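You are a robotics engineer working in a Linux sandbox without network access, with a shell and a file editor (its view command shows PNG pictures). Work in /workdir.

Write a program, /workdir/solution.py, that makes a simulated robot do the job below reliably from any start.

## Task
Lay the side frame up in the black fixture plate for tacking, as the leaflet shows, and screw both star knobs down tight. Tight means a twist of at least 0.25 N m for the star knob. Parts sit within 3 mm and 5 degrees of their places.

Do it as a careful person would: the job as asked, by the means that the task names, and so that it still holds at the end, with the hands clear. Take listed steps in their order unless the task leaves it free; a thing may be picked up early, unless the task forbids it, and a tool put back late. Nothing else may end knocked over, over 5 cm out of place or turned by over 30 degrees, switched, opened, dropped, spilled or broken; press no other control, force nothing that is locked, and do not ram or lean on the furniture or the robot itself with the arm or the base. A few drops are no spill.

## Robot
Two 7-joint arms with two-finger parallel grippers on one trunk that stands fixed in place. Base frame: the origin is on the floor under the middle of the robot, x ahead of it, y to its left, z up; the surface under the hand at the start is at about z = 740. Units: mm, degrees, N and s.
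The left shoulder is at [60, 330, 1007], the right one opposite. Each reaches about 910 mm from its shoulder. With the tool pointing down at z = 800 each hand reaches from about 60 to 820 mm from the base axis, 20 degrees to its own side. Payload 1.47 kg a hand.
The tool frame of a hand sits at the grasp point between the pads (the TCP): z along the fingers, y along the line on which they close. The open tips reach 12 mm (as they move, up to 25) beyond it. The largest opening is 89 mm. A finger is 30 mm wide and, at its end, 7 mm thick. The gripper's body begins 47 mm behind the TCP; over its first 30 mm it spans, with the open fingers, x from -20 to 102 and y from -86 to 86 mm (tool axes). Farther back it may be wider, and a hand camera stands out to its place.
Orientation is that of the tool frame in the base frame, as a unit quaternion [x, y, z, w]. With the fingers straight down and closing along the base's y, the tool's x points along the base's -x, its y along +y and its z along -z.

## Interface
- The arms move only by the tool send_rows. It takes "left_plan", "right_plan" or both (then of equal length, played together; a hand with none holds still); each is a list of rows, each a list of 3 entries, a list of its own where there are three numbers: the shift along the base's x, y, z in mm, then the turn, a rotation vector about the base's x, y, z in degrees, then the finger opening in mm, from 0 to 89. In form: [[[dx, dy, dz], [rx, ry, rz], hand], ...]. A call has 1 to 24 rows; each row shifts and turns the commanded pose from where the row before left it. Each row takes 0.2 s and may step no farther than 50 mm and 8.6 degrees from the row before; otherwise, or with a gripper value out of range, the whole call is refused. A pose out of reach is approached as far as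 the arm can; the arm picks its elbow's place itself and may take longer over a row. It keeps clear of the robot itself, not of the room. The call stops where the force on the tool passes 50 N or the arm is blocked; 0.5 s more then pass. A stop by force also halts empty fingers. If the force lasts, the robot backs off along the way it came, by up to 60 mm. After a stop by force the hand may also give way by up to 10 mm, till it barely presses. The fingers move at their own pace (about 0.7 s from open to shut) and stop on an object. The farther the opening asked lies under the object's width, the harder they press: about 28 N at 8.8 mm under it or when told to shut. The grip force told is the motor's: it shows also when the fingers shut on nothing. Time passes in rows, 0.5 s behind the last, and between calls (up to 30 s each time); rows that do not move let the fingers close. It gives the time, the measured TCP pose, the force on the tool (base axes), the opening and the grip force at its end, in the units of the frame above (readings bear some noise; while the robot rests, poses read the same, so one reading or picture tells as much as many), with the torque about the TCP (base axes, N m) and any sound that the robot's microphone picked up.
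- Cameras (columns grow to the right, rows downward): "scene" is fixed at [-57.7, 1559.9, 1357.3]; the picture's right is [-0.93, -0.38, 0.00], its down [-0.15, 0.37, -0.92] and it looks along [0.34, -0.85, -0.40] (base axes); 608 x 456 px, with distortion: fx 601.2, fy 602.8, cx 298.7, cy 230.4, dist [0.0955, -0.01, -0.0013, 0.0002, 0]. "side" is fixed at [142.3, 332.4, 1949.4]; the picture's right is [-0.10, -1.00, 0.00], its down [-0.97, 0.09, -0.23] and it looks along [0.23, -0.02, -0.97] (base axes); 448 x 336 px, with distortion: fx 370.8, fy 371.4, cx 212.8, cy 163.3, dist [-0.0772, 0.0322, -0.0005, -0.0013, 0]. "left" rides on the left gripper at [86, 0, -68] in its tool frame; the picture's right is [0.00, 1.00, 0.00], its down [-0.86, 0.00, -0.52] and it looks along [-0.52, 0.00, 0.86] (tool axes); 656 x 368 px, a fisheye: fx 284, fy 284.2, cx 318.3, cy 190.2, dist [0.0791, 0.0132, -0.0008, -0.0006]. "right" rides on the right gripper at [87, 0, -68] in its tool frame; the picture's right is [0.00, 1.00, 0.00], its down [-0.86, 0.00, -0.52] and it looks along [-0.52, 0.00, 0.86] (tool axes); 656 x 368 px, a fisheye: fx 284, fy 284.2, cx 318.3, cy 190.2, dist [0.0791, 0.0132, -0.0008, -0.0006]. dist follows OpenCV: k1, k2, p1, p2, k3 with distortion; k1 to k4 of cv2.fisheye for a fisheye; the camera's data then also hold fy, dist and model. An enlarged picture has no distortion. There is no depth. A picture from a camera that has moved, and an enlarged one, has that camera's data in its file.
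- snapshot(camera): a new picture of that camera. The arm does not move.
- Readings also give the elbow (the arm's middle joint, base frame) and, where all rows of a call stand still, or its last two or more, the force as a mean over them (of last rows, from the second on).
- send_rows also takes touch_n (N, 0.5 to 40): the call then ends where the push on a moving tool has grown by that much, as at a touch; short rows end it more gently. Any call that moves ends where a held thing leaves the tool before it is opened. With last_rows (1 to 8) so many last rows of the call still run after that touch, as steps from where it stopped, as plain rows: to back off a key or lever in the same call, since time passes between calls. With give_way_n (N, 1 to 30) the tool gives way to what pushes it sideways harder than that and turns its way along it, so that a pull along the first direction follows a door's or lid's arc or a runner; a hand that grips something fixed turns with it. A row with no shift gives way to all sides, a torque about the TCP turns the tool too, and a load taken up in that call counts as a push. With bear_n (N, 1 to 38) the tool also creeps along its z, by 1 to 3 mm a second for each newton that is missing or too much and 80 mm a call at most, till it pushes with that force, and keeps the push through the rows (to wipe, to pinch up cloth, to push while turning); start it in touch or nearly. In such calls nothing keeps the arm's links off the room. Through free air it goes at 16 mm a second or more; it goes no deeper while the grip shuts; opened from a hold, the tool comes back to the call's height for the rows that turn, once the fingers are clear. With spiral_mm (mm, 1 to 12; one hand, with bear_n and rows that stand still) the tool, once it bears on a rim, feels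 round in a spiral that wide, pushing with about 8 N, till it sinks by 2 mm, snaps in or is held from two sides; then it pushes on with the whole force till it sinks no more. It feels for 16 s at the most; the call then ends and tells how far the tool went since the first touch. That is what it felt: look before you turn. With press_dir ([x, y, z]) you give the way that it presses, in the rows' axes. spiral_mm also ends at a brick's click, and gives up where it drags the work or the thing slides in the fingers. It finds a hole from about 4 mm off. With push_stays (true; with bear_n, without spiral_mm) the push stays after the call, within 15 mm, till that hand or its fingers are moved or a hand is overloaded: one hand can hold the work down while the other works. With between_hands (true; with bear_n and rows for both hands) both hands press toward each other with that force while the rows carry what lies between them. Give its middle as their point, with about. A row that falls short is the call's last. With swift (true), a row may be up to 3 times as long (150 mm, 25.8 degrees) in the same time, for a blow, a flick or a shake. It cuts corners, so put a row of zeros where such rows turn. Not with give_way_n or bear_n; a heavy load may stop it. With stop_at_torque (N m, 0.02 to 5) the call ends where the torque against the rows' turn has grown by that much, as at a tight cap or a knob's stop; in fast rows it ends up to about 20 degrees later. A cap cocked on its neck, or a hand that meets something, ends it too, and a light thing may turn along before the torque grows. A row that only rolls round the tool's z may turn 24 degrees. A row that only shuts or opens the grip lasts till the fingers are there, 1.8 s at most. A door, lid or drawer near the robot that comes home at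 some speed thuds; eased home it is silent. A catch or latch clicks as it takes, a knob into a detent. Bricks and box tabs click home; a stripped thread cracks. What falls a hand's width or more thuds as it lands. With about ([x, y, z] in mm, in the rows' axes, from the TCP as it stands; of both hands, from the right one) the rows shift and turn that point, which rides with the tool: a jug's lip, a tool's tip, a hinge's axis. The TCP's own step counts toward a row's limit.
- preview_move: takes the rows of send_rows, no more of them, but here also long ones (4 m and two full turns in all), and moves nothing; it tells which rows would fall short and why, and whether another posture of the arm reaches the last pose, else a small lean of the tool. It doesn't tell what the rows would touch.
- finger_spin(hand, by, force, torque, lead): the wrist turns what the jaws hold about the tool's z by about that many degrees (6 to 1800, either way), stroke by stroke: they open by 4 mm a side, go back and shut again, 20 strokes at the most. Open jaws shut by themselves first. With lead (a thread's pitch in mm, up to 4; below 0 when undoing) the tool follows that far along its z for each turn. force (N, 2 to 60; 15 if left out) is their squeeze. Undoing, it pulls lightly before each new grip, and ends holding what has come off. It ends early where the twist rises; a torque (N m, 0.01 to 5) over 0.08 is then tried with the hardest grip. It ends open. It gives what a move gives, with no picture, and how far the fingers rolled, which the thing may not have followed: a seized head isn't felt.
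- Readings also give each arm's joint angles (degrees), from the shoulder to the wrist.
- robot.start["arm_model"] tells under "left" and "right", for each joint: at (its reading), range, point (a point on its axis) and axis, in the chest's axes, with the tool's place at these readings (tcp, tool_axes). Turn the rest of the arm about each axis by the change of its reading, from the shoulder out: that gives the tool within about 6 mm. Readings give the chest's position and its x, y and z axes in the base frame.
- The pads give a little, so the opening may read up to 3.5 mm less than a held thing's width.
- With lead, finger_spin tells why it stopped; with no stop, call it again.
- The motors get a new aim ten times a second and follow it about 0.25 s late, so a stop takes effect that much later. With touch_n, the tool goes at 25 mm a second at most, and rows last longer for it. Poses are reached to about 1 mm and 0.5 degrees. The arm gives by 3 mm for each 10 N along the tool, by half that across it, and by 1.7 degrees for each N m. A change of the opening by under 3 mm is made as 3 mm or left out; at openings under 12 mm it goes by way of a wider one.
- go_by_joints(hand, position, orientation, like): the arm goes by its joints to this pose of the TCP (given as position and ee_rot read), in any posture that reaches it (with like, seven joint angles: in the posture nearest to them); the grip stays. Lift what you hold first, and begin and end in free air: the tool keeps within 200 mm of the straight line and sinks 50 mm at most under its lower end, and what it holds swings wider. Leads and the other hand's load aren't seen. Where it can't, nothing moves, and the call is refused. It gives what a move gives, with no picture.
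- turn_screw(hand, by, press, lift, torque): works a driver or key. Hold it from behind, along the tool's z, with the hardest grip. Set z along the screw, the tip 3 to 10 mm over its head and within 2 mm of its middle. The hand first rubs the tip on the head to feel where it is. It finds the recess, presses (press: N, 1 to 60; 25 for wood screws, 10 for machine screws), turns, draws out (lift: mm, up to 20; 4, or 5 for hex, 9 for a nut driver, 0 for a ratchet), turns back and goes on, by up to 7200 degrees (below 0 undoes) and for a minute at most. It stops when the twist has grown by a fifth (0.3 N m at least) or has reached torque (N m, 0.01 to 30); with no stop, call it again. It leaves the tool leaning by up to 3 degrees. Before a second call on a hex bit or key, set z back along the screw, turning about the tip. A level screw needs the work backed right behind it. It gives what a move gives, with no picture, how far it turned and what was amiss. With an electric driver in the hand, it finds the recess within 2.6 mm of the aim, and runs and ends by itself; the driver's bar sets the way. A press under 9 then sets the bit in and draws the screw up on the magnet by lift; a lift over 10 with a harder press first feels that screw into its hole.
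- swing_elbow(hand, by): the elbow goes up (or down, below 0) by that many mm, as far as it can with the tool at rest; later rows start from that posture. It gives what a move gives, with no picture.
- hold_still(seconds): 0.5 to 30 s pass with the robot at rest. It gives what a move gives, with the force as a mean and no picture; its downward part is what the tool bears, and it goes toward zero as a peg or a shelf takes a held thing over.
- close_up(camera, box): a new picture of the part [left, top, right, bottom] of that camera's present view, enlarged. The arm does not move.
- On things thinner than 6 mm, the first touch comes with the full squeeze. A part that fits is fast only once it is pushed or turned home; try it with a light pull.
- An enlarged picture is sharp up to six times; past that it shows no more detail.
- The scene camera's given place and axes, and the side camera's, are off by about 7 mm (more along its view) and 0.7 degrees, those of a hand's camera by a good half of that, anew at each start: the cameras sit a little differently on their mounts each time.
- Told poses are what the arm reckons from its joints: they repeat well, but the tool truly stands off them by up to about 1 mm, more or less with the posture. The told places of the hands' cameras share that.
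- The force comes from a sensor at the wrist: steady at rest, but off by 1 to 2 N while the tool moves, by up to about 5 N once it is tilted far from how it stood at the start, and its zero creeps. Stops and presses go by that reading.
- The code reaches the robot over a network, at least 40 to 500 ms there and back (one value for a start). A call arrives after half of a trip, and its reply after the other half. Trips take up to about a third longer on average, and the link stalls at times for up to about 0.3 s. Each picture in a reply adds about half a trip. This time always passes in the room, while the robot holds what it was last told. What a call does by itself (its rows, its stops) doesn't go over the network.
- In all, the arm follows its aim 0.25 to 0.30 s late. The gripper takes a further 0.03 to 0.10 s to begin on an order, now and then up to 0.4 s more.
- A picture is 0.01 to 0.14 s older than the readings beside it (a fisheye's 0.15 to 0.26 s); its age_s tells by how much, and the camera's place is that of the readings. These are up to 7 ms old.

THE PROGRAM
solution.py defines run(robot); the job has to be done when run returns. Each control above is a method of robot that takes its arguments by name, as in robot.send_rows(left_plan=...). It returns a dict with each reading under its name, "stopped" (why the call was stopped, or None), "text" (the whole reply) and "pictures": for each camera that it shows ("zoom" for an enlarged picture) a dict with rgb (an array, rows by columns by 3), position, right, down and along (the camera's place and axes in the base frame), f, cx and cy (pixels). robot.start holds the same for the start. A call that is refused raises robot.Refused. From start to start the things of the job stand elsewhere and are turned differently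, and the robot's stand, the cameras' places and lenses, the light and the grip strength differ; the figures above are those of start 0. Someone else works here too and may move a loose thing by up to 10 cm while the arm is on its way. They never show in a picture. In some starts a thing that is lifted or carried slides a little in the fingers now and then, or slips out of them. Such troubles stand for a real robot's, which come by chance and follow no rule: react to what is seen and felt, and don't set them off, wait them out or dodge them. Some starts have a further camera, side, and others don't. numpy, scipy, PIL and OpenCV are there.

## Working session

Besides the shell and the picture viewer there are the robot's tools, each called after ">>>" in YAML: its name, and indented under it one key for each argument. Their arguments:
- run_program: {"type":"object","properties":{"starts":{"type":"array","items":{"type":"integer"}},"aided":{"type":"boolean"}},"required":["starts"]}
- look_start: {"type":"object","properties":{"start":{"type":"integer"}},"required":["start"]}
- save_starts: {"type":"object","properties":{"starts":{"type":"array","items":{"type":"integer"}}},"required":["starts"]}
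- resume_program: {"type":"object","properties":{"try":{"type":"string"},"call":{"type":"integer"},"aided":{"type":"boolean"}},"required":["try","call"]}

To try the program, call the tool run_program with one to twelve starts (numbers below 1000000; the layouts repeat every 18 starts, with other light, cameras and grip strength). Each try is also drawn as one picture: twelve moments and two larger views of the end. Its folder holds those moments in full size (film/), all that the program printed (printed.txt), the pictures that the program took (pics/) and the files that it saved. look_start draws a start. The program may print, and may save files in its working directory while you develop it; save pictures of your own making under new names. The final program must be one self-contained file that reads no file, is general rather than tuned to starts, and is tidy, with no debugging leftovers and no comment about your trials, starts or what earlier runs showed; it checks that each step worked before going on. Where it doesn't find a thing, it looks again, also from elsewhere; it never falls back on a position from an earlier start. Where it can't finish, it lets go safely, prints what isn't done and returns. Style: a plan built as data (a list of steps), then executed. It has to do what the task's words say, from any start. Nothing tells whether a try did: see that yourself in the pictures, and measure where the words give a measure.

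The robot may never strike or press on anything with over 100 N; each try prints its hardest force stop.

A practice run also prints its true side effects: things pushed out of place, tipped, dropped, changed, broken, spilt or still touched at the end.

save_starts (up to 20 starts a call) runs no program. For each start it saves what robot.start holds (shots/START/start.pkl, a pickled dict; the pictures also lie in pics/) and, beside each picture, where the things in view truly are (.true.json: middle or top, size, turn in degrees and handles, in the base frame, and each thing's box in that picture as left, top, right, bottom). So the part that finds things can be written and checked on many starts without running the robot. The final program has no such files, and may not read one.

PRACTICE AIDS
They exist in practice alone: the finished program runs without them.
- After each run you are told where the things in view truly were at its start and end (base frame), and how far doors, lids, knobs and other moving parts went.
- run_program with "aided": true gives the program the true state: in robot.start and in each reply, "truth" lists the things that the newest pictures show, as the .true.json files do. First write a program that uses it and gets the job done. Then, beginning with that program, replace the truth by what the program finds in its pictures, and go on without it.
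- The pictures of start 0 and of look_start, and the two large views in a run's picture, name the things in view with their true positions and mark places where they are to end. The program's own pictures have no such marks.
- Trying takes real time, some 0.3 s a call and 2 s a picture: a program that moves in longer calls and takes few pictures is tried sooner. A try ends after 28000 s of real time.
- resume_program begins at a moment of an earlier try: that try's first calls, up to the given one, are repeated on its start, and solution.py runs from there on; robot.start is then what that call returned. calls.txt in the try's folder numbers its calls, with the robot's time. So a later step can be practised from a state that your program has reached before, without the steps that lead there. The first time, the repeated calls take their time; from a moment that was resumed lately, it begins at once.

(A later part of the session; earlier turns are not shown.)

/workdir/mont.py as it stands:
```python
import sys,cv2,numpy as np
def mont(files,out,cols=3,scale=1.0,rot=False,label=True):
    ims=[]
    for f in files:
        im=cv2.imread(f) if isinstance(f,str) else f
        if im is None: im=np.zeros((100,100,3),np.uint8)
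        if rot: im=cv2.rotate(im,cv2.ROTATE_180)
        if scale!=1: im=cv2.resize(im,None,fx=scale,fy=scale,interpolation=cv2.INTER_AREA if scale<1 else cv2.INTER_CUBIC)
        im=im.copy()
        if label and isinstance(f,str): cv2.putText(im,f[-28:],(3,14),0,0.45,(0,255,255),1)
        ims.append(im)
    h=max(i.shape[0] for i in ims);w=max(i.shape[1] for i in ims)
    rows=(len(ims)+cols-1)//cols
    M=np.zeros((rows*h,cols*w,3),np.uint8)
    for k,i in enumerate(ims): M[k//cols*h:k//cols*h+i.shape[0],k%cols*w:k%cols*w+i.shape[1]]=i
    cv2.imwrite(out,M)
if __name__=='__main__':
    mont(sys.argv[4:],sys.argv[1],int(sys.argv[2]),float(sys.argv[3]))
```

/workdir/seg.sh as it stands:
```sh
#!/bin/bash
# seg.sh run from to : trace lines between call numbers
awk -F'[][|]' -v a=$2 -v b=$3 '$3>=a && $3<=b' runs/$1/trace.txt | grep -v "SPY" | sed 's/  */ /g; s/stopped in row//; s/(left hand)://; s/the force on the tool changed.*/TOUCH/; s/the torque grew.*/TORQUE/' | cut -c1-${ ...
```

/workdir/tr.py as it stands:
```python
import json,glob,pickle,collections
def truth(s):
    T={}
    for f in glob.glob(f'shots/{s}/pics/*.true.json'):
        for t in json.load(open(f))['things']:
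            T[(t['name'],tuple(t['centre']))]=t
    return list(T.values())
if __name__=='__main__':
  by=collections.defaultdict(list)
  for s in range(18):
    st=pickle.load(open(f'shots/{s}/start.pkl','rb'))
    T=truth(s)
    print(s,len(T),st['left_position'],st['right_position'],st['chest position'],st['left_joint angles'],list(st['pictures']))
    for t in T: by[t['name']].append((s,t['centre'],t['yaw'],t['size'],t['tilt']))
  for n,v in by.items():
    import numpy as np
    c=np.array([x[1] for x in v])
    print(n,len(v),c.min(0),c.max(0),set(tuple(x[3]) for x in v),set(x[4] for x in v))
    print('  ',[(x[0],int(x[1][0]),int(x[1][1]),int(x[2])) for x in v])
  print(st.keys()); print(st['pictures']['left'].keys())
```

```bash
cd /workdir && cat src/h_plan.py src/b_parts.py
```

```text
# ---------------------------------------------------------------- the plan

@dataclass(eq=False)
class Part:
    """How a kind of part is taken where it stands flat."""
    shape: Shape
    width: float           # between the pads
    spots: list            # (cost, x, y, height of the fingertips, yaw of the tool) in its own frame
    tilts: tuple
    entry: float = 0.0     # how far above its place it first meets the pin, stud or hole
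    gives: tuple = ()      # (cost, yaw, roll): turns that the shutting fingers may give it

    @cached_property
    def grips(self):
        """(cost, the tool's pose in the part's frame, the part's pose when it is set down); the first is wanted."""
        grips, back = [], frame(z=15 - fingertip(self.width))
        for (cost, x, y, low, yaw), tilt in product(self.spots, self.tilts):
            z = low + 15 * (np.cos(np.radians(tilt)) + abs(np.sin(np.radians(tilt))))
            grips.append((cost + abs(tilt) / 3 + 3 * (tilt < 0), pointing_down(x, y, z, yaw, tilt) @ back, np.eye(4)))
        return grips

    def reaches(self, grip):
        """The poses from which the shutting fingers bring the part into this grip, each with a cost."""
        tip = frame(*apply(grip, [0, 0, fingertip(self.width)]), heading(grip))
        for cost, yaw, roll in ((0, 0, 0), *self.gives):
            lift = (self.width / 2 + 10) * abs(np.sin(np.radians(roll)))
            yield cost, frame(z=lift, yaw=yaw) @ tip @ frame(roll=roll) @ inverse(tip) @ grip


@dataclass(eq=False)
class Pinch(Part):
    """How a part is taken where it lies tipped; a spot is (cost, x, y, z, yaw, roll) between the pads."""
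    depths: tuple = (12, 7, 3)

    @cached_property
    def grips(self):
        grips, points, tip = [], cloud(self.shape.solids), fingertip(self.width)
        hand = hand_cloud(self.width, self.width + 6)
        for (cost, *spot, yaw, roll), tilt, depth in product(self.spots, self.tilts, self.depths):
            grip = frame(*spot, yaw, roll=roll) @ DOWN @ frame(pitch=tilt) @ frame(z=depth - tip)
            x, y, z = apply(inverse(grip), points).T
            if np.any((abs(x) < 17) & (z < tip + 1) & (abs(y) > self.width / 2 + 2.5) | (abs(x) < 115) & (z < -42)):
                continue
            slant = np.degrees(np.arccos(np.clip(-grip[2, 2], -1, 1)))
            for left in np.maximum(slant - np.array([52, 41, 30]), 0):
                rest = nudge(np.r_[0, 0, 0, left * unit(np.cross(UP, grip[:3, 2]))])
                rest = raised(rest, -apply(rest, self.shape.corners)[:, 2].min())
                if apply(rest @ grip, hand)[:, 2].min() > 1.5:
                    grips.append((cost + max(self.depths) - depth + slant / 8 + left + 10 * (left > 0), grip, rest))
                    break
        return grips


def along(low, *offsets):
    """Spots along a part's x axis; a positive offset leaves its middle on the camera's side."""
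    return [(cost, offset, 0, low, 0) for cost, offset in ((0, 0), *offsets)]


def across(z, offsets=(0,), yaws=(0,), rolls=(0,)):
    return [(abs(x) / 3, x, 0, z, yaw, roll) for x, yaw, roll in product(offsets, yaws, rolls)]


ROLLS = ((14, 0, 10), (14, 0, -10))
PINS = Part(PIN, 10, [(0, 0, 0, 38, 0), (3, 0, 0, 47, 0)], (0, 15, -15, 27, -27, 38), 18)
RAILS = Part(RAIL, 40, along(18, (8, 15), (8, -15)), (0, 12, -12, 24), 58, ROLLS)
TUBES = Part(TUBE, 40, along(20, (1, -22), (2, 22), (6, -36)), (0, 12, -12, 24, -24), 40, ROLLS)
GUSSETS = Part(GUSSET, 4, [(abs(y) / 5, 31.9, y, 5.5, yaw) for y in (0, 15, -15) for yaw in (90, -90)],
               (0, 10, -10, 20, -20), 18)
BARS = Part(BAR, 22, along(2.5, (8, 18), (10, -18), (18, 35), (35, 55)), (0, 10, -10, 20, -20, 30, 40), 36, ROLLS)
COLLARS = Part(COLLAR, 25, along(2.5, (4, 7), (4, -7), (12, 10), (12, -10)), (0, 10, -10, 19, -19, -27), 22, ROLLS)
KNOBS = Part(KNOB, 38.3, along(4, (4, 6), (4, -6)), (0, 10, -10, 20, -20, -28), 0,
             ((4, 12, 0), (4, -12, 0), (7, 22, 0), (7, -22, 0)))
HANDLING = {part.shape: part for part in (PINS, RAILS, TUBES, GUSSETS, BARS, COLLARS, KNOBS)}

ALL_ROUND = tuple(range(-170, 180, 10))
PINCHES = [Pinch(PIN, 22, across(22), ALL_ROUND),
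           Pinch(PIN, 10, [(z / 8, 0, 0, z, 0, 0) for z in (45, 55, 70)], ALL_ROUND),
           Pinch(RAIL, 40, across(20, (0, 20, -20, 40, -40), rolls=(0, 90)), ALL_ROUND, depths=(4, -2, -8)),
           Pinch(TUBE, 40, across(20, (0, 20, -20, 40, -40), rolls=(0, 90)), ALL_ROUND, depths=(4, -2, -8)),
           Pinch(GUSSET, 4, [(abs(y) / 5, 31.9, y, 18, yaw, 0) for y in (0, 20, -20) for yaw in (90, -90)], ALL_ROUND),
           Pinch(BAR, 22, across(7, (0, 20, -20, 40, -40, 60, -60)), ALL_ROUND, depths=(8, 4, 1)),
           Pinch(BAR, 14, across(7, (0, 20, -20, 40, -40), rolls=(90,)), ALL_ROUND, depths=(4, 0, -4)),
           Pinch(COLLAR, 25, across(6), ALL_ROUND),
           Pinch(KNOB, 40, across(17, yaws=(0, 30)), ALL_ROUND)]


@dataclass(eq=False)
class Step:
    """A part goes to its place in the plate's frame; a knob is then screwed down by travel."""
    part: Part
    place: np.ndarray
    travel: float = 0.0

    def __str__(self):
        return f"{self.part.shape.name} ({self.place[0, 3]:.0f}, {self.place[1, 3]:.0f})"


PLAN = ([Step(PINS, frame(80 * x, 140 * y, 7)) for x, y in CORNERS]
        + [Step(RAILS, frame(x, 0, 33, 90)) for x in (80, -80)]
        + [Step(TUBES, frame(0, y, 33)) for y in SEATS]
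        + [Step(GUSSETS, frame(80 * x, 140 * y, 73, np.degrees(np.arctan2(-y, -x)))) for x, y in CORNERS]
        + [Step(BARS, frame(0, y, 73)) for y in STUDS]
        + [Step(COLLARS, frame(0, y, 87)) for y in STUDS]
        + [Step(KNOBS, frame(0, y, 109), travel=10) for y in STUDS])
# The gussets can still swing on their pins, so they are looked over once more at the end.
LOOK_OVER = [step for step in PLAN if step.part is GUSSETS]
# Large parts are looked for first, so that their ends and corners are not taken for small ones.
STOCK = {part: sum(step.part is part for step in PLAN) for part in (RAILS, TUBES, GUSSETS, BARS, COLLARS, KNOBS, PINS)}


# ---------------------------------------------------------------- ways to take and lay a part

CROWDING = {-1: np.inf, 0: 40, 1.5: 14, 3: 5, 6: 1.5, 9: 0, 21: 0}  # the cost of a margin round the fingers
AWKWARD = 22  # the cost from which a detour may pay
DETOUR = 14


@dataclass
class Move:
    """One way to take a thing and bring it to a seat."""
    cost: float
    hand: Hand
    thing: Thing
    part: Part
    reach: np.ndarray         # the tool's pose in the thing's frame, as it lies
    grip: np.ndarray          # the same, once it is held
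    opening: float
    seat: np.ndarray          # the thing's pose when it is let go; for a mere pick, relative to what it stands on
    release: float = 0.0
    step: Step = None         # the step that it completes, unless it only sets the thing aside


def cheapest(moves):
    return min(filter(None, moves), key=lambda move: move.cost, default=None)


def cost_of(move):
    return move.cost if move else np.inf


def finger_room(part, tool, relief):
    """The cost of opening and shutting the fingers at this pose, and the opening to use."""
    return min((extra + CROWDING[relief.room(apply(tool, hand_cloud(part.width, part.width + play)))],
                part.width + play) for extra, play in ((0, 11), (4, 6)))


def alike(shape, pose):
    """All the poses in which the thing would look the same."""
    return [pose @ frame(yaw=yaw) for yaw in np.arange(0, 360, shape.period or 15)]


def backed_off(tool):
    """The pose just above the tool's from which it can come down without moving across the pads."""
    way = UP - tool[2, 1] * tool[:3, 1]
    return frame(*25 * way / way[2]) @ tool


def can_work_at(hand, tool, relief):
    """Whether the hand reaches this pose, and can open wide above it."""
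    lift = relief.lift(apply(tool, hand_cloud(Hand.WIDE)))
    return lift < 130 < hand.chain.headroom(tool) and hand.chain.solve(tool) is not None


def picks(hand, thing, relief, centred=False):
    """The ways for this hand to take the thing, the cheapest first."""
    shape, moves = thing.shape, []
    parts = [part for part in PINCHES if part.shape is shape] if thing.tipped else [HANDLING[shape]]
    grips = [(part, cost + extra, reach, grip, rest) for part in parts for cost, grip, rest in part.grips
             for extra, reach in part.reaches(grip)
             if not (centred and lean(grip) + apart(grip, np.eye(4)) > 1)
             and rest[2, 2] > min(0.999, thing.pose[2, 2] + 0.3)]
    for (part, cost, reach, grip, rest), turn in product(grips, alike(shape, np.eye(4))):
        tool = thing.pose @ turn @ reach
        if tool[2, 2] < -0.52 and abs(tool[2, 1]) < 0.45 and hand.chain.headroom(tool) > 130:
            crowding, opening = finger_room(part, tool, relief)
            cost += crowding + abs(hand.chain.roll_for(tool)) / 100
            cost += thing.tipped * (lean(tool) / 8 + 30 * abs(tool[2, 1]))
            cost += DETOUR * sum(distance(tool, snag) < 35 for snag in hand.snags)
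            moves.append(Move(cost, hand, thing, part, turn @ reach, grip, opening, rest))
    return (move for move in sorted(moves, key=cost_of)
            if move.cost < np.inf and can_work_at(hand, thing.pose @ move.reach, relief))


def best_move(hand, thing, places, relief, step=None):
    """The cheapest way for this hand to bring the thing to one of the places, or None."""
    to_screw, chain, best = bool(step and step.travel), hand.chain, None
    for pick in islice(picks(hand, thing, relief, to_screw), 400):
        if pick.cost >= cost_of(best):
            break
        roll = 130 * chain.sense if to_screw else chain.roll_for(thing.pose @ pick.reach)
        for place in places:
            seat = place @ pick.seat
            tool = seat @ pick.grip
            cost = pick.cost + abs(chain.roll_for(tool) - roll) / (10 if to_screw else 150)
            if cost < cost_of(best) and chain.headroom(tool) > 130:
                crowding, release = finger_room(pick.part, tool, relief)
                if cost + crowding < cost_of(best) and can_work_at(hand, tool, relief):
                    best = replace(pick, cost=cost + crowding, seat=seat, release=release, step=step)
    return best

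# ---------------------------------------------------------------- parts

def oblong(length, width, x=0.0, y=0.0):
    return np.array([[-1, -1], [1, -1], [1, 1], [-1, 1]]) * [length / 2, width / 2] + [x, y]


def disc(radius, x=0.0, y=0.0, count=24):
    """A polygon whose sides touch the circle."""
    angle = np.arange(count) * 2 * np.pi / count
    return radius / np.cos(np.pi / count) * np.c_[np.cos(angle), np.sin(angle)] + [x, y]


def prism(outline, bottom, top):
    return np.array([[x, y, z] for z in (bottom, top) for x, y in outline])


def drum(radius, bottom, top, x=0.0, y=0.0):
    return prism(disc(0.985 * radius, x, y, 12), bottom, top)


def square_tube(length):
    """A 40 mm tube along x, with rounded corners."""
    section = np.array([[20, 17.6], [17.6, 20]])
    section = np.vstack([section @ frame(yaw=yaw)[:2, :2].T for yaw in range(0, 360, 90)])
    return apply(frame(z=20, pitch=90), prism(section, -length / 2, length / 2))


def edge(a, b, front, back, spacing):
    """Points from a to b, each with its stretch of the edge and two directions.

    A point shows where the camera lies towards just one of these directions.
    """
    count = int(np.clip(np.linalg.norm(b - a) / spacing, 1, 24))
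    return [[a + (b - a) * (k + 0.5) / count, (b - a) / count, front, back] for k in range(count)]


def rim(outline, z, side=0, pose=np.eye(4)):
    """The edges of a level outline.

    They show from above (side 0), or only where the wall under them faces the
    camera (1) or is turned away from it (-1).
    """
    corners, rows = np.c_[outline, np.full(len(outline), z)], []
    for a, b in zip(corners, np.roll(corners, -1, axis=0)):
        rows += edge(a, b, side * np.cross(b - a, UP) if side else UP, np.zeros(3), 3)
    return moved(pose, np.array(rows))


def contours(solid):
    """The edges of a prism; they show where they are a part of its silhouette."""
    low, high = np.split(solid, 2)
    axis, rows = unit(high[0] - low[0]), []
    walls = unit(np.cross(np.roll(low, -1, axis=0) - low, axis))
    for k, wall in enumerate(walls):
        rows += edge(low[k - 1], low[k], walls[k - 1], -axis, 7) + edge(high[k - 1], high[k], walls[k - 1], axis, 7)
        rows += edge(low[k], high[k], walls[k - 1], wall, 7)
    return np.array(rows)


def moved(pose, edges):
    edges = edges @ pose[:3, :3].T
    edges[:, 0] += pose[:3, 3]
    return edges


def in_sight(edges, eyes):
    """Which of the edges show from this eye, or from each of several."""
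    front, back = (eyes @ edges[:, k].T > np.sum(edges[:, k] * edges[:, 0], axis=1) for k in (2, 3))
    return front ^ back


@dataclass(eq=False)
class Shape:
    """How a thing looks and what room it takes; its origin lies on what it stands on."""
    name: str
    colour: str
    level: float             # height of the faces that show this colour from above
    faces: list              # their outlines; one that lies inside another is a hole
    edges: list
    solids: list
    period: float = 180.0    # the turn after which it looks the same; 0 if it is round
    rolls: tuple = (0,)      # the same for turns about its x axis
    tints: tuple = ()        # the colours of the solids, where these are other ones

    def __post_init__(self):
        self.edges = np.vstack(self.edges)
        parts = [contours(solid) for solid in self.solids]
        self.contours, self.owners = np.vstack(parts), np.repeat(range(len(parts)), [len(part) for part in parts])
        self.corners = np.vstack(self.solids)
        self.middle = (self.corners.min(axis=0) + self.corners.max(axis=0)) / 2
        self.radius = np.linalg.norm(self.corners[:, :2], axis=1).max()
        self.tints = self.tints or (self.colour,) * len(self.solids)
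        self.walls = [np.unique(ConvexHull(solid).equations.round(4), axis=0) for solid in self.solids]

    def silhouette(self, eyes):
        """The contours that bound the shape as seen from the eyes: for each its eye, its number and its ray."""
        eye, number = np.nonzero(in_sight(self.contours, eyes))
        points = self.contours[number, 0]
        rays, outer = unit(eyes[eye] - points), np.full(len(eye), True)
        for solid, walls in enumerate(self.walls):
            others = outer & (self.owners[number] != solid)
            slopes = rays[others] @ walls[:, :3].T + 1e-9
            reach = -(points[others] @ walls[:, :3].T + walls[:, 3]) / slopes
            entry, leaving = np.where(slopes < 0, reach, -np.inf), np.where(slopes > 0, reach, np.inf)
            outer[others] = entry.max(axis=1) > leaving.min(axis=1)
        return eye[outer], number[outer], rays[outer]


@dataclass(eq=False)
class Thing:
    shape: Shape
    pose: np.ndarray
    tipped: bool = False     # it does not stand flat on the bench or the plate
    set_aside: bool = False

    @property
    def solids(self):
        return [apply(self.pose, solid) for solid in self.shape.solids]


SEATS = (140, 0, -140)
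STUDS = (62, -62)
CORNERS = ((1, 1), (1, -1), (-1, 1), (-1, -1))
PLATE = Shape(
    "fixture plate", "yellow", 33, [oblong(80, 44, 0, y) for y in SEATS],
    [rim(oblong(230, 380), 25, -1)] + [rim(oblong(80, 41, 0, y), 33) for y in SEATS]
    + [rim(disc(6.25, x, y, 12), 25) for x in (80, -80) for y in range(-140, 141, 70)],
    [prism(oblong(230, 380), 0, 25)] + [prism(oblong(80, 41, 0, y), 25, 33) for y in SEATS]
    + [prism(oblong(36, 54, 0, y), 25, 45) for y in SEATS]
    + [drum(7, 25, 32, 102 * x, 177 * y) for x, y in CORNERS]
    + [drum(radius, 25, top, 0, y) for y in STUDS for radius, top in ((10, 34), (5, 109))],
    tints=("dark",) + ("yellow",) * 6 + ("metal",) * 8)
RACK = Shape("pin rack", "blue", 20, [oblong(190, 30)], [rim(oblong(190, 30), 20)],
             [prism(oblong(190, 30), 0, 23)])
LEAFLET = Shape("leaflet", "metal", 8, [oblong(10, 420, 5)],
                [rim(oblong(297, 420, 148.5), 0, pose=frame(pitch=-61))],
                [prism(oblong(220 - z / 2.1, 430, 105 + z / 4.2), 0, z + 10) for z in range(0, 270, 10)])
COLUMN = Shape("arm's column", "metal", 0, [], [rim(disc(52), 0)], [drum(52, 0, 360)])

PIN = Shape("pin", "metal", 26, [disc(11)], [rim(disc(10.75), 26), rim(disc(2.5, count=12), 84)],
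            [drum(6, 0, 18), drum(11, 18, 26), drum(5, 26, 84)], 0)
RAIL = Shape("rail", "metal", 40, [oblong(318, 36)],
             [rim(oblong(317.4, 36), 40), rim(disc(5.36, 140), 40), rim(disc(5.36, -140), 40)],
             [square_tube(320)], rolls=(0, 180))
TUBE = Shape("cross tube", "metal", 40, [oblong(117, 36)], [rim(oblong(116.4, 36), 40)],
             [square_tube(119)], rolls=(0, 90, 180, 270))
BLANK = np.array([[-20, -20], [60, -20], [60, -12], [-12, 60], [-20, 60]]) @ frame(yaw=-45)[:2, :2].T
GUSSET = Shape("gusset", "metal", 3, [BLANK, disc(5.4)],
               [rim(BLANK, 3), rim(disc(5.4), 3), rim(oblong(4, 70, 31.9), 22)],
               [prism(BLANK, 0, 3), prism(oblong(4, 70, 31.9), 0, 22)], 360)
BAR = Shape("clamp bar", "red", 14, [oblong(190, 22), disc(5.5)],
            [rim(oblong(190, 22), 14), rim(disc(5.5), 14)], [prism(oblong(190, 22), 0, 14)], rolls=(0, 180))
COLLAR = Shape("collar", "yellow", 12, [disc(12.2)],
               [rim(disc(12.1), 12), rim(disc(5.9), 12)], [drum(12.5, 0, 12)], 0, (0, 180))
STAR = disc(1, count=48) * (19.2 + 1.8 * np.cos(np.arange(48) * np.pi / 4))[:, None]
KNOB = Shape("star knob", "yellow", 24, [disc(5)], [rim(disc(5), 24), rim(STAR, 23, -1), rim(STAR, 11, 1)],
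             [drum(11, 0, 11), prism(STAR[::2], 11, 23.5)], 60, tints=("dark", "dark"))
```

```bash
cd /workdir && ./seg.sh 018_start3 462 478 200; cat tv.py; python tv.py 018_start2 68 69 70 71 72 73 74 75
```

```text
[1013|462] . l [ 535.4 310.9 939.7 -180. 20. ] J [ 2 -9 0 138 -2 30 4] F [0.0, 0.5, -0.3] M -0.01 gap 36.0 
[1014|463] . l [ 535.3 311. 939.5 -180. 20. ] J [ 2 -9 1 139 -2 30 4] F [0.3, 0.1, -0.3] M 0.0 gap 36.0 
[1015|464] . l [ 535.3 310.9 939.5 -180. 20. ] J [ 2 -9 1 139 -2 30 4] F [0.3, 0.1, -0.1] M 0.0 gap 88.7 
[1015|465] VIEW 75
[1015|465] FIT sight COLLAR view 75 d [-0.03 0.35 0. 0. 0. 0. ] sup [0.85 1. ]
[1015|465] STEP collar (0, -62)
[1027|466] . l [418.7 415.1 856.8 99.9 30.9] J [ -1 -2 -28 140 34 57 -132] F [-0.2, -0.5, -0.5] M 0.02 gap 88.7 
[1029|467] . l [418.8 415. 856.9 99.9 30.9] J [ -1 -2 -28 140 34 57 -132] F [0.1, 0.0, -0.2] M 0.01 gap 88.7 
[1030|468] . l [418.8 415.1 856.9 100.1 30.9] J [ -1 -2 -28 140 34 57 -132] F [0.1, 0.0, -0.2] M 0.0 gap 88.7 
[1030|469] VIEW 76
[1030|469] FIT refit COLLAR view 76 d [-0.59 0.5 0. 0. 0. 0. ] sup [1. 1.]
[1030|469] MOVE collar left direct 22.8 pick [417.2 381.1 770.9 -0. 10. ] 36 put [549.9 192.1 854.4 -45.2 0. ] 36
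[1044|470] . l [376.4 492.1 855.9 -76. 11.4] J [ 1 -8 -23 144 -17 50 94] F [0.4, 0.1, 0.3] M 0.01 gap 88.7 
[1047|471] . l [416.5 385.3 825.8 -0.3 10.2] J [ 2 -5 -15 148 14 40 156] F [0.3, -0.1, 0.2] M 0.0 gap 88.7 
[1047|472] VIEW 77
[1047|472] FIT refit COLLAR view 77 d [ 0.31 -0.43 0. 0. 0. 0. ] sup [0.62 1. ]
[1049|473] . l [417.6 384.6 825.9 0.2 10.2] J [ 2 -5 -15 148 14 40 156] F [0.1, 0.1, 0.0] M 0.01 gap 88.7 
[1050|474] . l [417.7 385.1 825.7 0.2 10.2] J [ 2 -4 -15 148 14 40 156] F [0.1, 0.1, 0.1] M 0.01 gap 36.0 
[1054|475] . l [417.5 380.4 771.3 -0.3 9.8] J [ 2 5 -13 149 22 30 150] F [0.3, 0.3, -0.1] M 0.01 gap 36.0 
[1055|476] . l [419. 381.6 774.6 -0.4 9.9] J [ 2 4 -13 149 22 30 149] F [-1.3, 0.4, 9.1] M 0.01 gap 13.3 
[1055|476] TROUBLE the fingers did not shut on the collar
[1057|477] . l [417.7 381. 854.6 -0.2 9.8] J [ 1 -9 -14 147 11 45 160] F [0.2, 0.0, 0.0] M -0.01 gap 12.8 
[1057|477] TROUBLE no collar can be taken
[1057|477] TROUBLE no collar can be taken
[1057|477] TROUBLE no collar can be taken
[1057|477] TROUBLE no collar can be taken
[1057|477] TROUBLE no collar can be taken
[1057|477] TROUBLE no collar can be taken
[1057|477] TROUBLE no collar can be taken
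[1057|477] TROUBLE no collar can be taken
[1057|477] TROUBLE no collar can be taken
[1057|477] TROUBLE no collar can be taken
[1057|477] TROUBLE no collar can be taken
[1057|477] TROUBLE no collar can be taken
[1057|477] TROUBLE no collar can be taken
[1057|477] TROUBLE too many tries at the collar (0, -62)
[1074|478] . l [ 339.3 606.7 1020.1 -178.1 2.2] J [ 17 -30 -50 125 -25 76 -21] F [1.0, 0.1, -0.1] M 0.01 gap 12.8 
import sys, pickle, cv2, numpy as np
run=sys.argv[1]; nums=[int(a) for a in sys.argv[2:]]
f=open(f'runs/{run}/views.pkl','rb'); vs=[]
try:
    while True: vs.append(pickle.load(f))
except EOFError: pass
ims=[]
for n in nums:
    im=cv2.imdecode(vs[n][0]['rgb'],1)[:,:,::-1].copy()
    s=640/im.shape[1] if len(nums)<=4 else 426/im.shape[1]
    im=cv2.resize(im,None,fx=s,fy=s,interpolation=cv2.INTER_AREA)
    cv2.putText(im,str(n),(5,20),0,0.7,(0,255,255),2); ims.append(im)
c=2 if len(nums)<=4 else 3
while len(ims)%c: ims.append(np.zeros_like(ims[0]))
cv2.imwrite('tmp/a.png',np.vstack([np.hstack(ims[i:i+c]) for i in range(0,len(ims),c)]))
```

View /workdir/tmp/a.png

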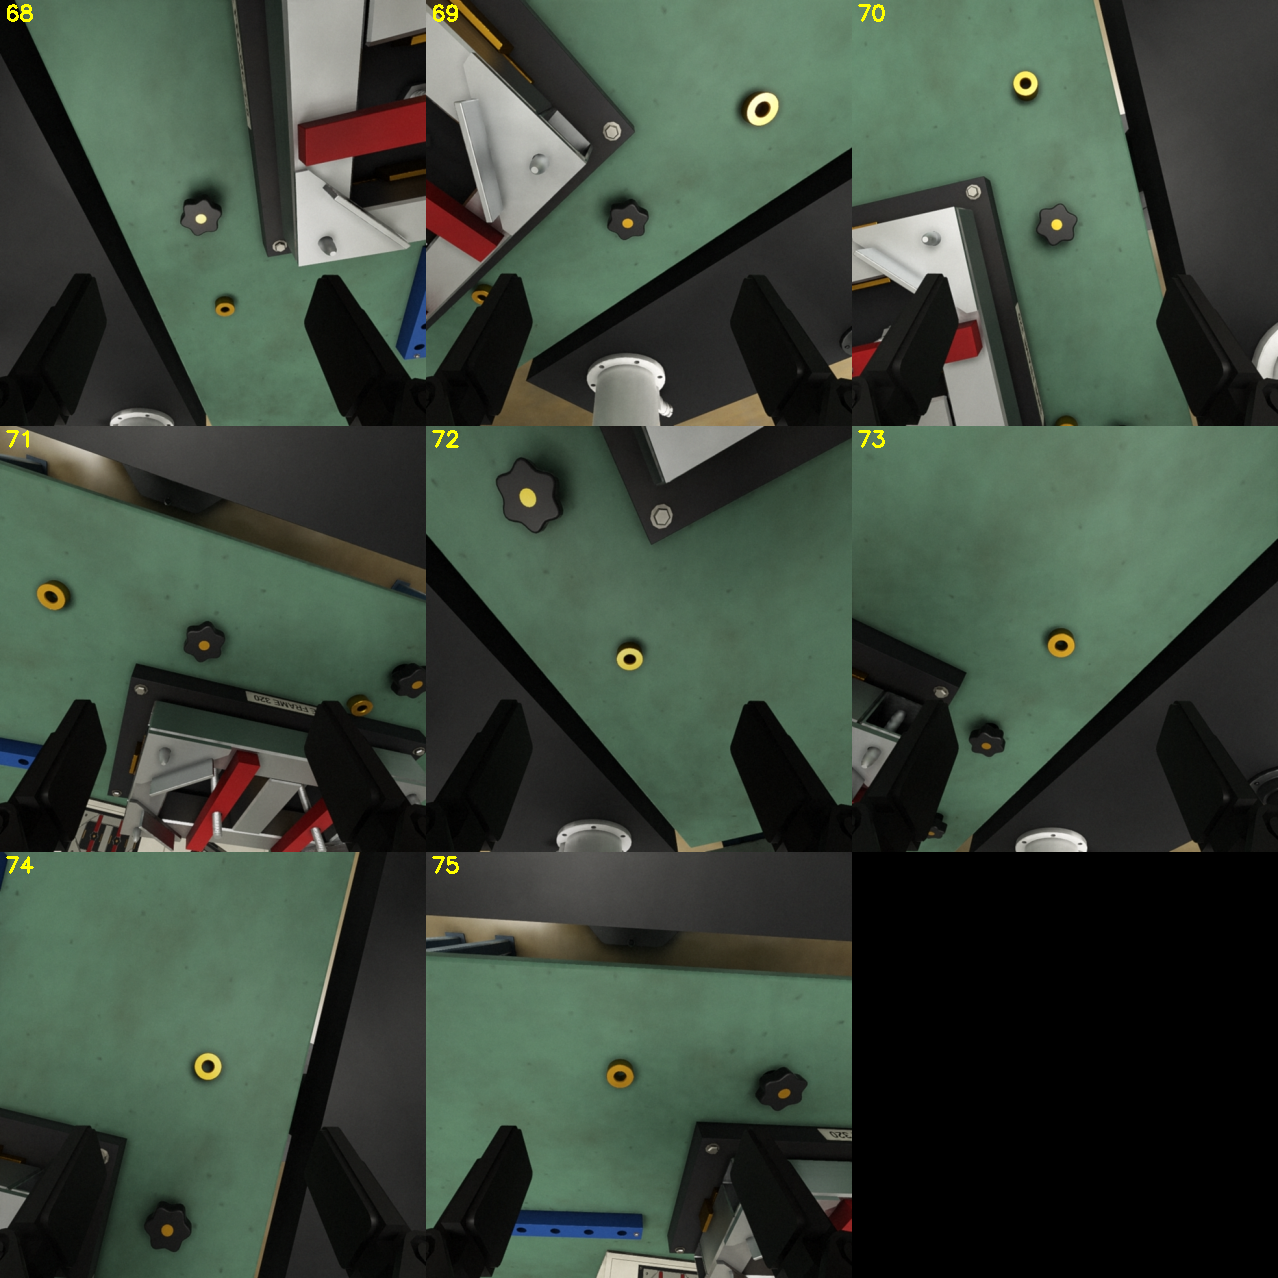

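```bash
cd /workdir && grep 'FIND\|SURVEY\|STRUCK\|TROUBLE\|ANY\|ASIDE' runs/018_start3/trace.txt | cut -c1-250 | head -40; python tv.py 018_start3 76 77; cat dev.py; cat t18.py
```

```text
[94|44] FIND pin rack 740.0 [(630.0, -80.0, -90.0)] [0.87]
[94|44] FIND rail 740.0 [(505.0, 609.0, -0.0), (540.0, 730.0, 9.0)] [0.91, 0.86, 0.27, 0.17, 0.14, 0.13]
[94|44] FIND cross tube 740.0 [(368.0, -17.0, 0.0), (467.0, -143.0, 2.0), (415.0, -81.0, 0.0)] [0.94, 0.93, 0.87, 0.42, 0.38, 0.35]
[94|44] FIND gusset 740.0 [(593.0, 493.0, 20.0), (358.0, 214.0, 90.0), (407.0, 514.0, 132.0), (513.0, 471.0, 138.0)] [0.78, 0.76, 0.76, 0.74, 0.36, 0.22]
[94|44] FIND clamp bar 740.0 [(528.0, 31.0, -2.0), (572.0, -81.0, -90.0)] [0.97, 0.97, 0.54, 0.25, 0.22, 0.22]
[94|44] FIND collar 740.0 [(425.0, 376.0, -0.0), (341.0, 343.0, -0.0)] [0.96, 0.96, 0.13, 0.07, 0.03]
[94|44] FIND star knob 740.0 [(309.0, 444.0, 10.0), (512.0, -18.0, -19.0)] [0.9, 0.9, 0.12, 0.09, 0.04, 0.03]
[94|44] FIND pin 740.0 [(510.0, -72.0, -0.0), (703.0, 36.0, -0.0), (625.0, -223.0, -0.0), (767.0, -120.0, -0.0)] [0.92, 0.89, 0.81, 0.73, 0.28, 0.21]
[94|44] SURVEY [array([555. , 249.1, 740. ,  -0.2,   0. ]), array([554.7, 248.5, 740. ,   0. ,   0. ])] [array([ 0.11,  0.49,  1.35,  0.65,  0.18, -0.22]), array([-1.  , -2.2 ,  6.1 , -0.1 , -0.17,  0.2 ])] {}
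[413|185] STRUCK star knob [512.  -17.5 740.  -19.1   0. ]
[413|185] TROUBLE something near the cross tube has been moved
[419|189] FIND star knob 740.0 [] []
[419|189] FIND star knob 765.0 [] [0.14, 0.12, -0.09]
[438|199] ANY star knob [36, 37, 38, 39] spot [460.02  -9.55 745.  ] sure 0.5 mid [451.77  -5.1  761.5 ] z [ 0.57 -0.19 -0.8 ] truth short cross tube [415.0, -80.0, 760.0] 0
[438|199] MOVE star knob left ASIDE 153.3 pick [465.6  -9.9 774.9 161.1  33. ] 46 put [ 373.2 -223.9  774.   150.    52. ] 51
[477|213] FIND star knob 740.0 [] []
[477|213] FIND star knob 765.0 [] []
[504|227] ANY star knob [41, 42, 43, 44] spot [ 383. -241.  745.] sure 0.56 mid [ 386.15 -243.68  758.19] z [-0.87  0.49  0.08] truth short cross tube [467.0, -141.0, 760.0] 0
[1055|476] TROUBLE the fingers did not shut on the collar
[1057|477] TROUBLE no collar can be taken
[1057|477] TROUBLE no collar can be taken
[1057|477] TROUBLE no collar can be taken
[1057|477] TROUBLE no collar can be taken
[1057|477] TROUBLE no collar can be taken
[1057|477] TROUBLE no collar can be taken
[1057|477] TROUBLE no collar can be taken
[1057|477] TROUBLE no collar can be taken
[1057|477] TROUBLE no collar can be taken
[1057|477] TROUBLE no collar can be taken
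[1057|477] TROUBLE no collar can be taken
[1057|477] TROUBLE no collar can be taken
[1057|477] TROUBLE no collar can be taken
[1057|477] TROUBLE too many tries at the collar (0, -62)
import pickle,glob,sys,time
for f in sorted(glob.glob('/workdir/src/[a-y]_*.py')): exec(compile(open(f).read(),f,'exec'))
from mont import mont
from tr import truth
np.set_printoptions(precision=2,suppress=True,linewidth=160)
def dec(p):
    p=dict(p)
    if p['rgb'].ndim<3: p['rgb']=cv2.imdecode(p['rgb'],1)
    return p
def draw(v,items,scale=1,crop=None):
    im=cv2.resize(v.rgb.astype(np.uint8)[:,:,::-1],None,fx=scale,fy=scale,interpolation=cv2.INTER_CUBIC)
    for sh,pose in items:
        e=moved(pose,sh.edges if hasattr(sh,'edges') else sh); px,_,shown=v.trace(e); q,_,found=v.match(e,3)
        ok=found&(np.linalg.norm(q-px,axis=1)<1.2)
        for u,s,o in zip(px,shown,ok):
            if s: cv2.circle(im,tuple(int(round(x)) for x in ((u+.5)*scale-.5)*8),7,(255,0,255) if o else (0,255,255),-1,cv2.LINE_AA,3)
    if crop:
        c=v.project(apply(items[0][1],[0,0,getattr(items[0][0],'level',0)]))*scale
        im=cv2.getRectSubPix(im,(crop,crop),tuple(map(float,c)))
    return im
def xyy(p): return np.array([p[0,3],p[1,3],p[2,3],heading(p)])
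def load(run,keep=True):
    V=[]
    with open(f'runs/{run}/views.pkl','rb') as f:
        while True:
            try: p,tool,op,mount=pickle.load(f)
            except EOFError: break
            V.append((p,tool,op,mount))
    return V
def mk(x,mount=None): return View(dec(x[0]),x[1],x[2],x[3] if mount is None else mount)
# offline planner: plays the plan on a surveyed bench with ideal moves, checks routes
exec(open('/workdir/dev.py').read())
SH={s.name:s for s in list(globals().values()) if isinstance(s,Shape)}
class Fake:
    class Refused(Exception): pass
def job_from(path):
    d=pickle.load(open(path,'rb')); r=Fake(); r.start=d['start']; j=Job(r)
    j.bench.fixed=[Thing(SH[n],p) for n,p in d['fixed']]; j.bench.loose=[Thing(SH[n],p) for n,p in d['loose']]
    j.bench.outline=np.array(d['outline']).reshape(-1,2); j.plates=dict(zip(j.hands,d['plates'])); return j
def P(p): return np.round(np.r_[p[:3,3],heading(p),lean(p)]).astype(int)
def send(h,poses,**o):
    for a,b in zip([h.pose]+poses,poses):
        assert np.linalg.norm(a[:3,3]-b[:3,3])<50 and np.linalg.norm(turn_of(b@inverse(a)))<8.6
    h.force=0; h.pose=poses[-1]; q=h.chain.solve(h.pose); h.gap=h.opening if not h.part else h.gap
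    h.joints=q if q is not None else np.r_[h.joints[:6],h.chain.roll_for(h.pose)]; h.joints[2]=0
    return ''
Hand.send=send
Hand.look=lambda h:(h.set_fingers(89) if not h.part else None)
def shut(h,part): h.gap=part.width; h.opening=0
Hand.shut_on=shut; Hand.screw_down=lambda h,f:None
Hand.lower=lambda h,seat:(setattr(h,'pose',h.holding_at(seat)),True)[1]
Scout.refit=lambda *a:None; Bench.strike_off=lambda *a:False
def sight(j,hand,shape,seat):
    hand.look_at(apply(seat,[0,0,shape.level]),190+0.55*shape.radius,j.bench.relief(),heading(hand.pose),20); return seat
Scout.sight=sight
_pick=Job.pick
def pick(j,m):
    if m.cost>15 or not m.step or m.hand is j.right: print('  ',m.thing.shape.name,m.hand.side,'direct' if m.step else 'ASIDE',round(m.cost,1),P(m.thing.pose@m.reach),m.opening,P(m.seat@m.grip))
    _pick(j,m)
Job.pick=pick
def play(j,steps=PLAN):
    t=time.time()
    j.left.pose=pointing_down(300,640,1070,130); j.left.send([j.left.pose])
    j.right.pose=pointing_down(450,-200,1050,180); j.right.send([j.right.pose])
    try:
        for s in steps: j.carry_out(s)
        j.stand_clear()
    except Trouble as e: print('FAILED',e)
    print('  time',round(time.time()-t))
if __name__=='__main__':
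    for run_ in sys.argv[1:]:
        print(run_); play(job_from(f'runs/{run_}/bench.pkl'))
```

View /workdir/tmp/a.png

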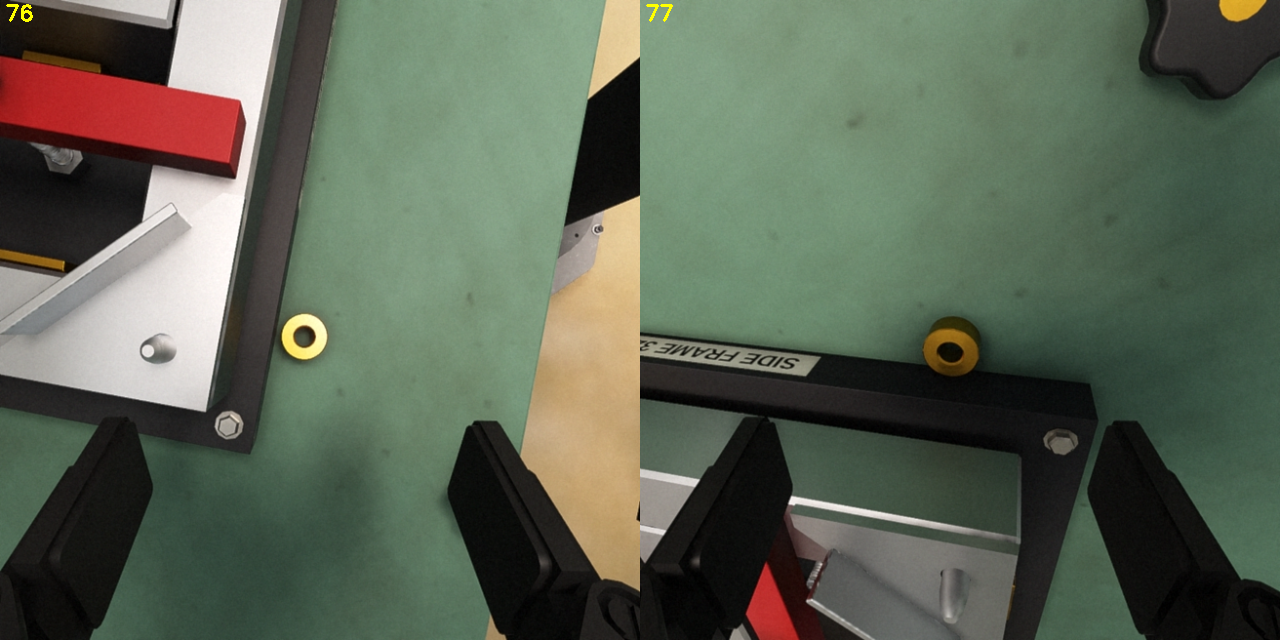

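```bash
cd /workdir && python tv.py 018_start3 35 36 37 38 39 41 42 43 44
```

```text
(no output)
```

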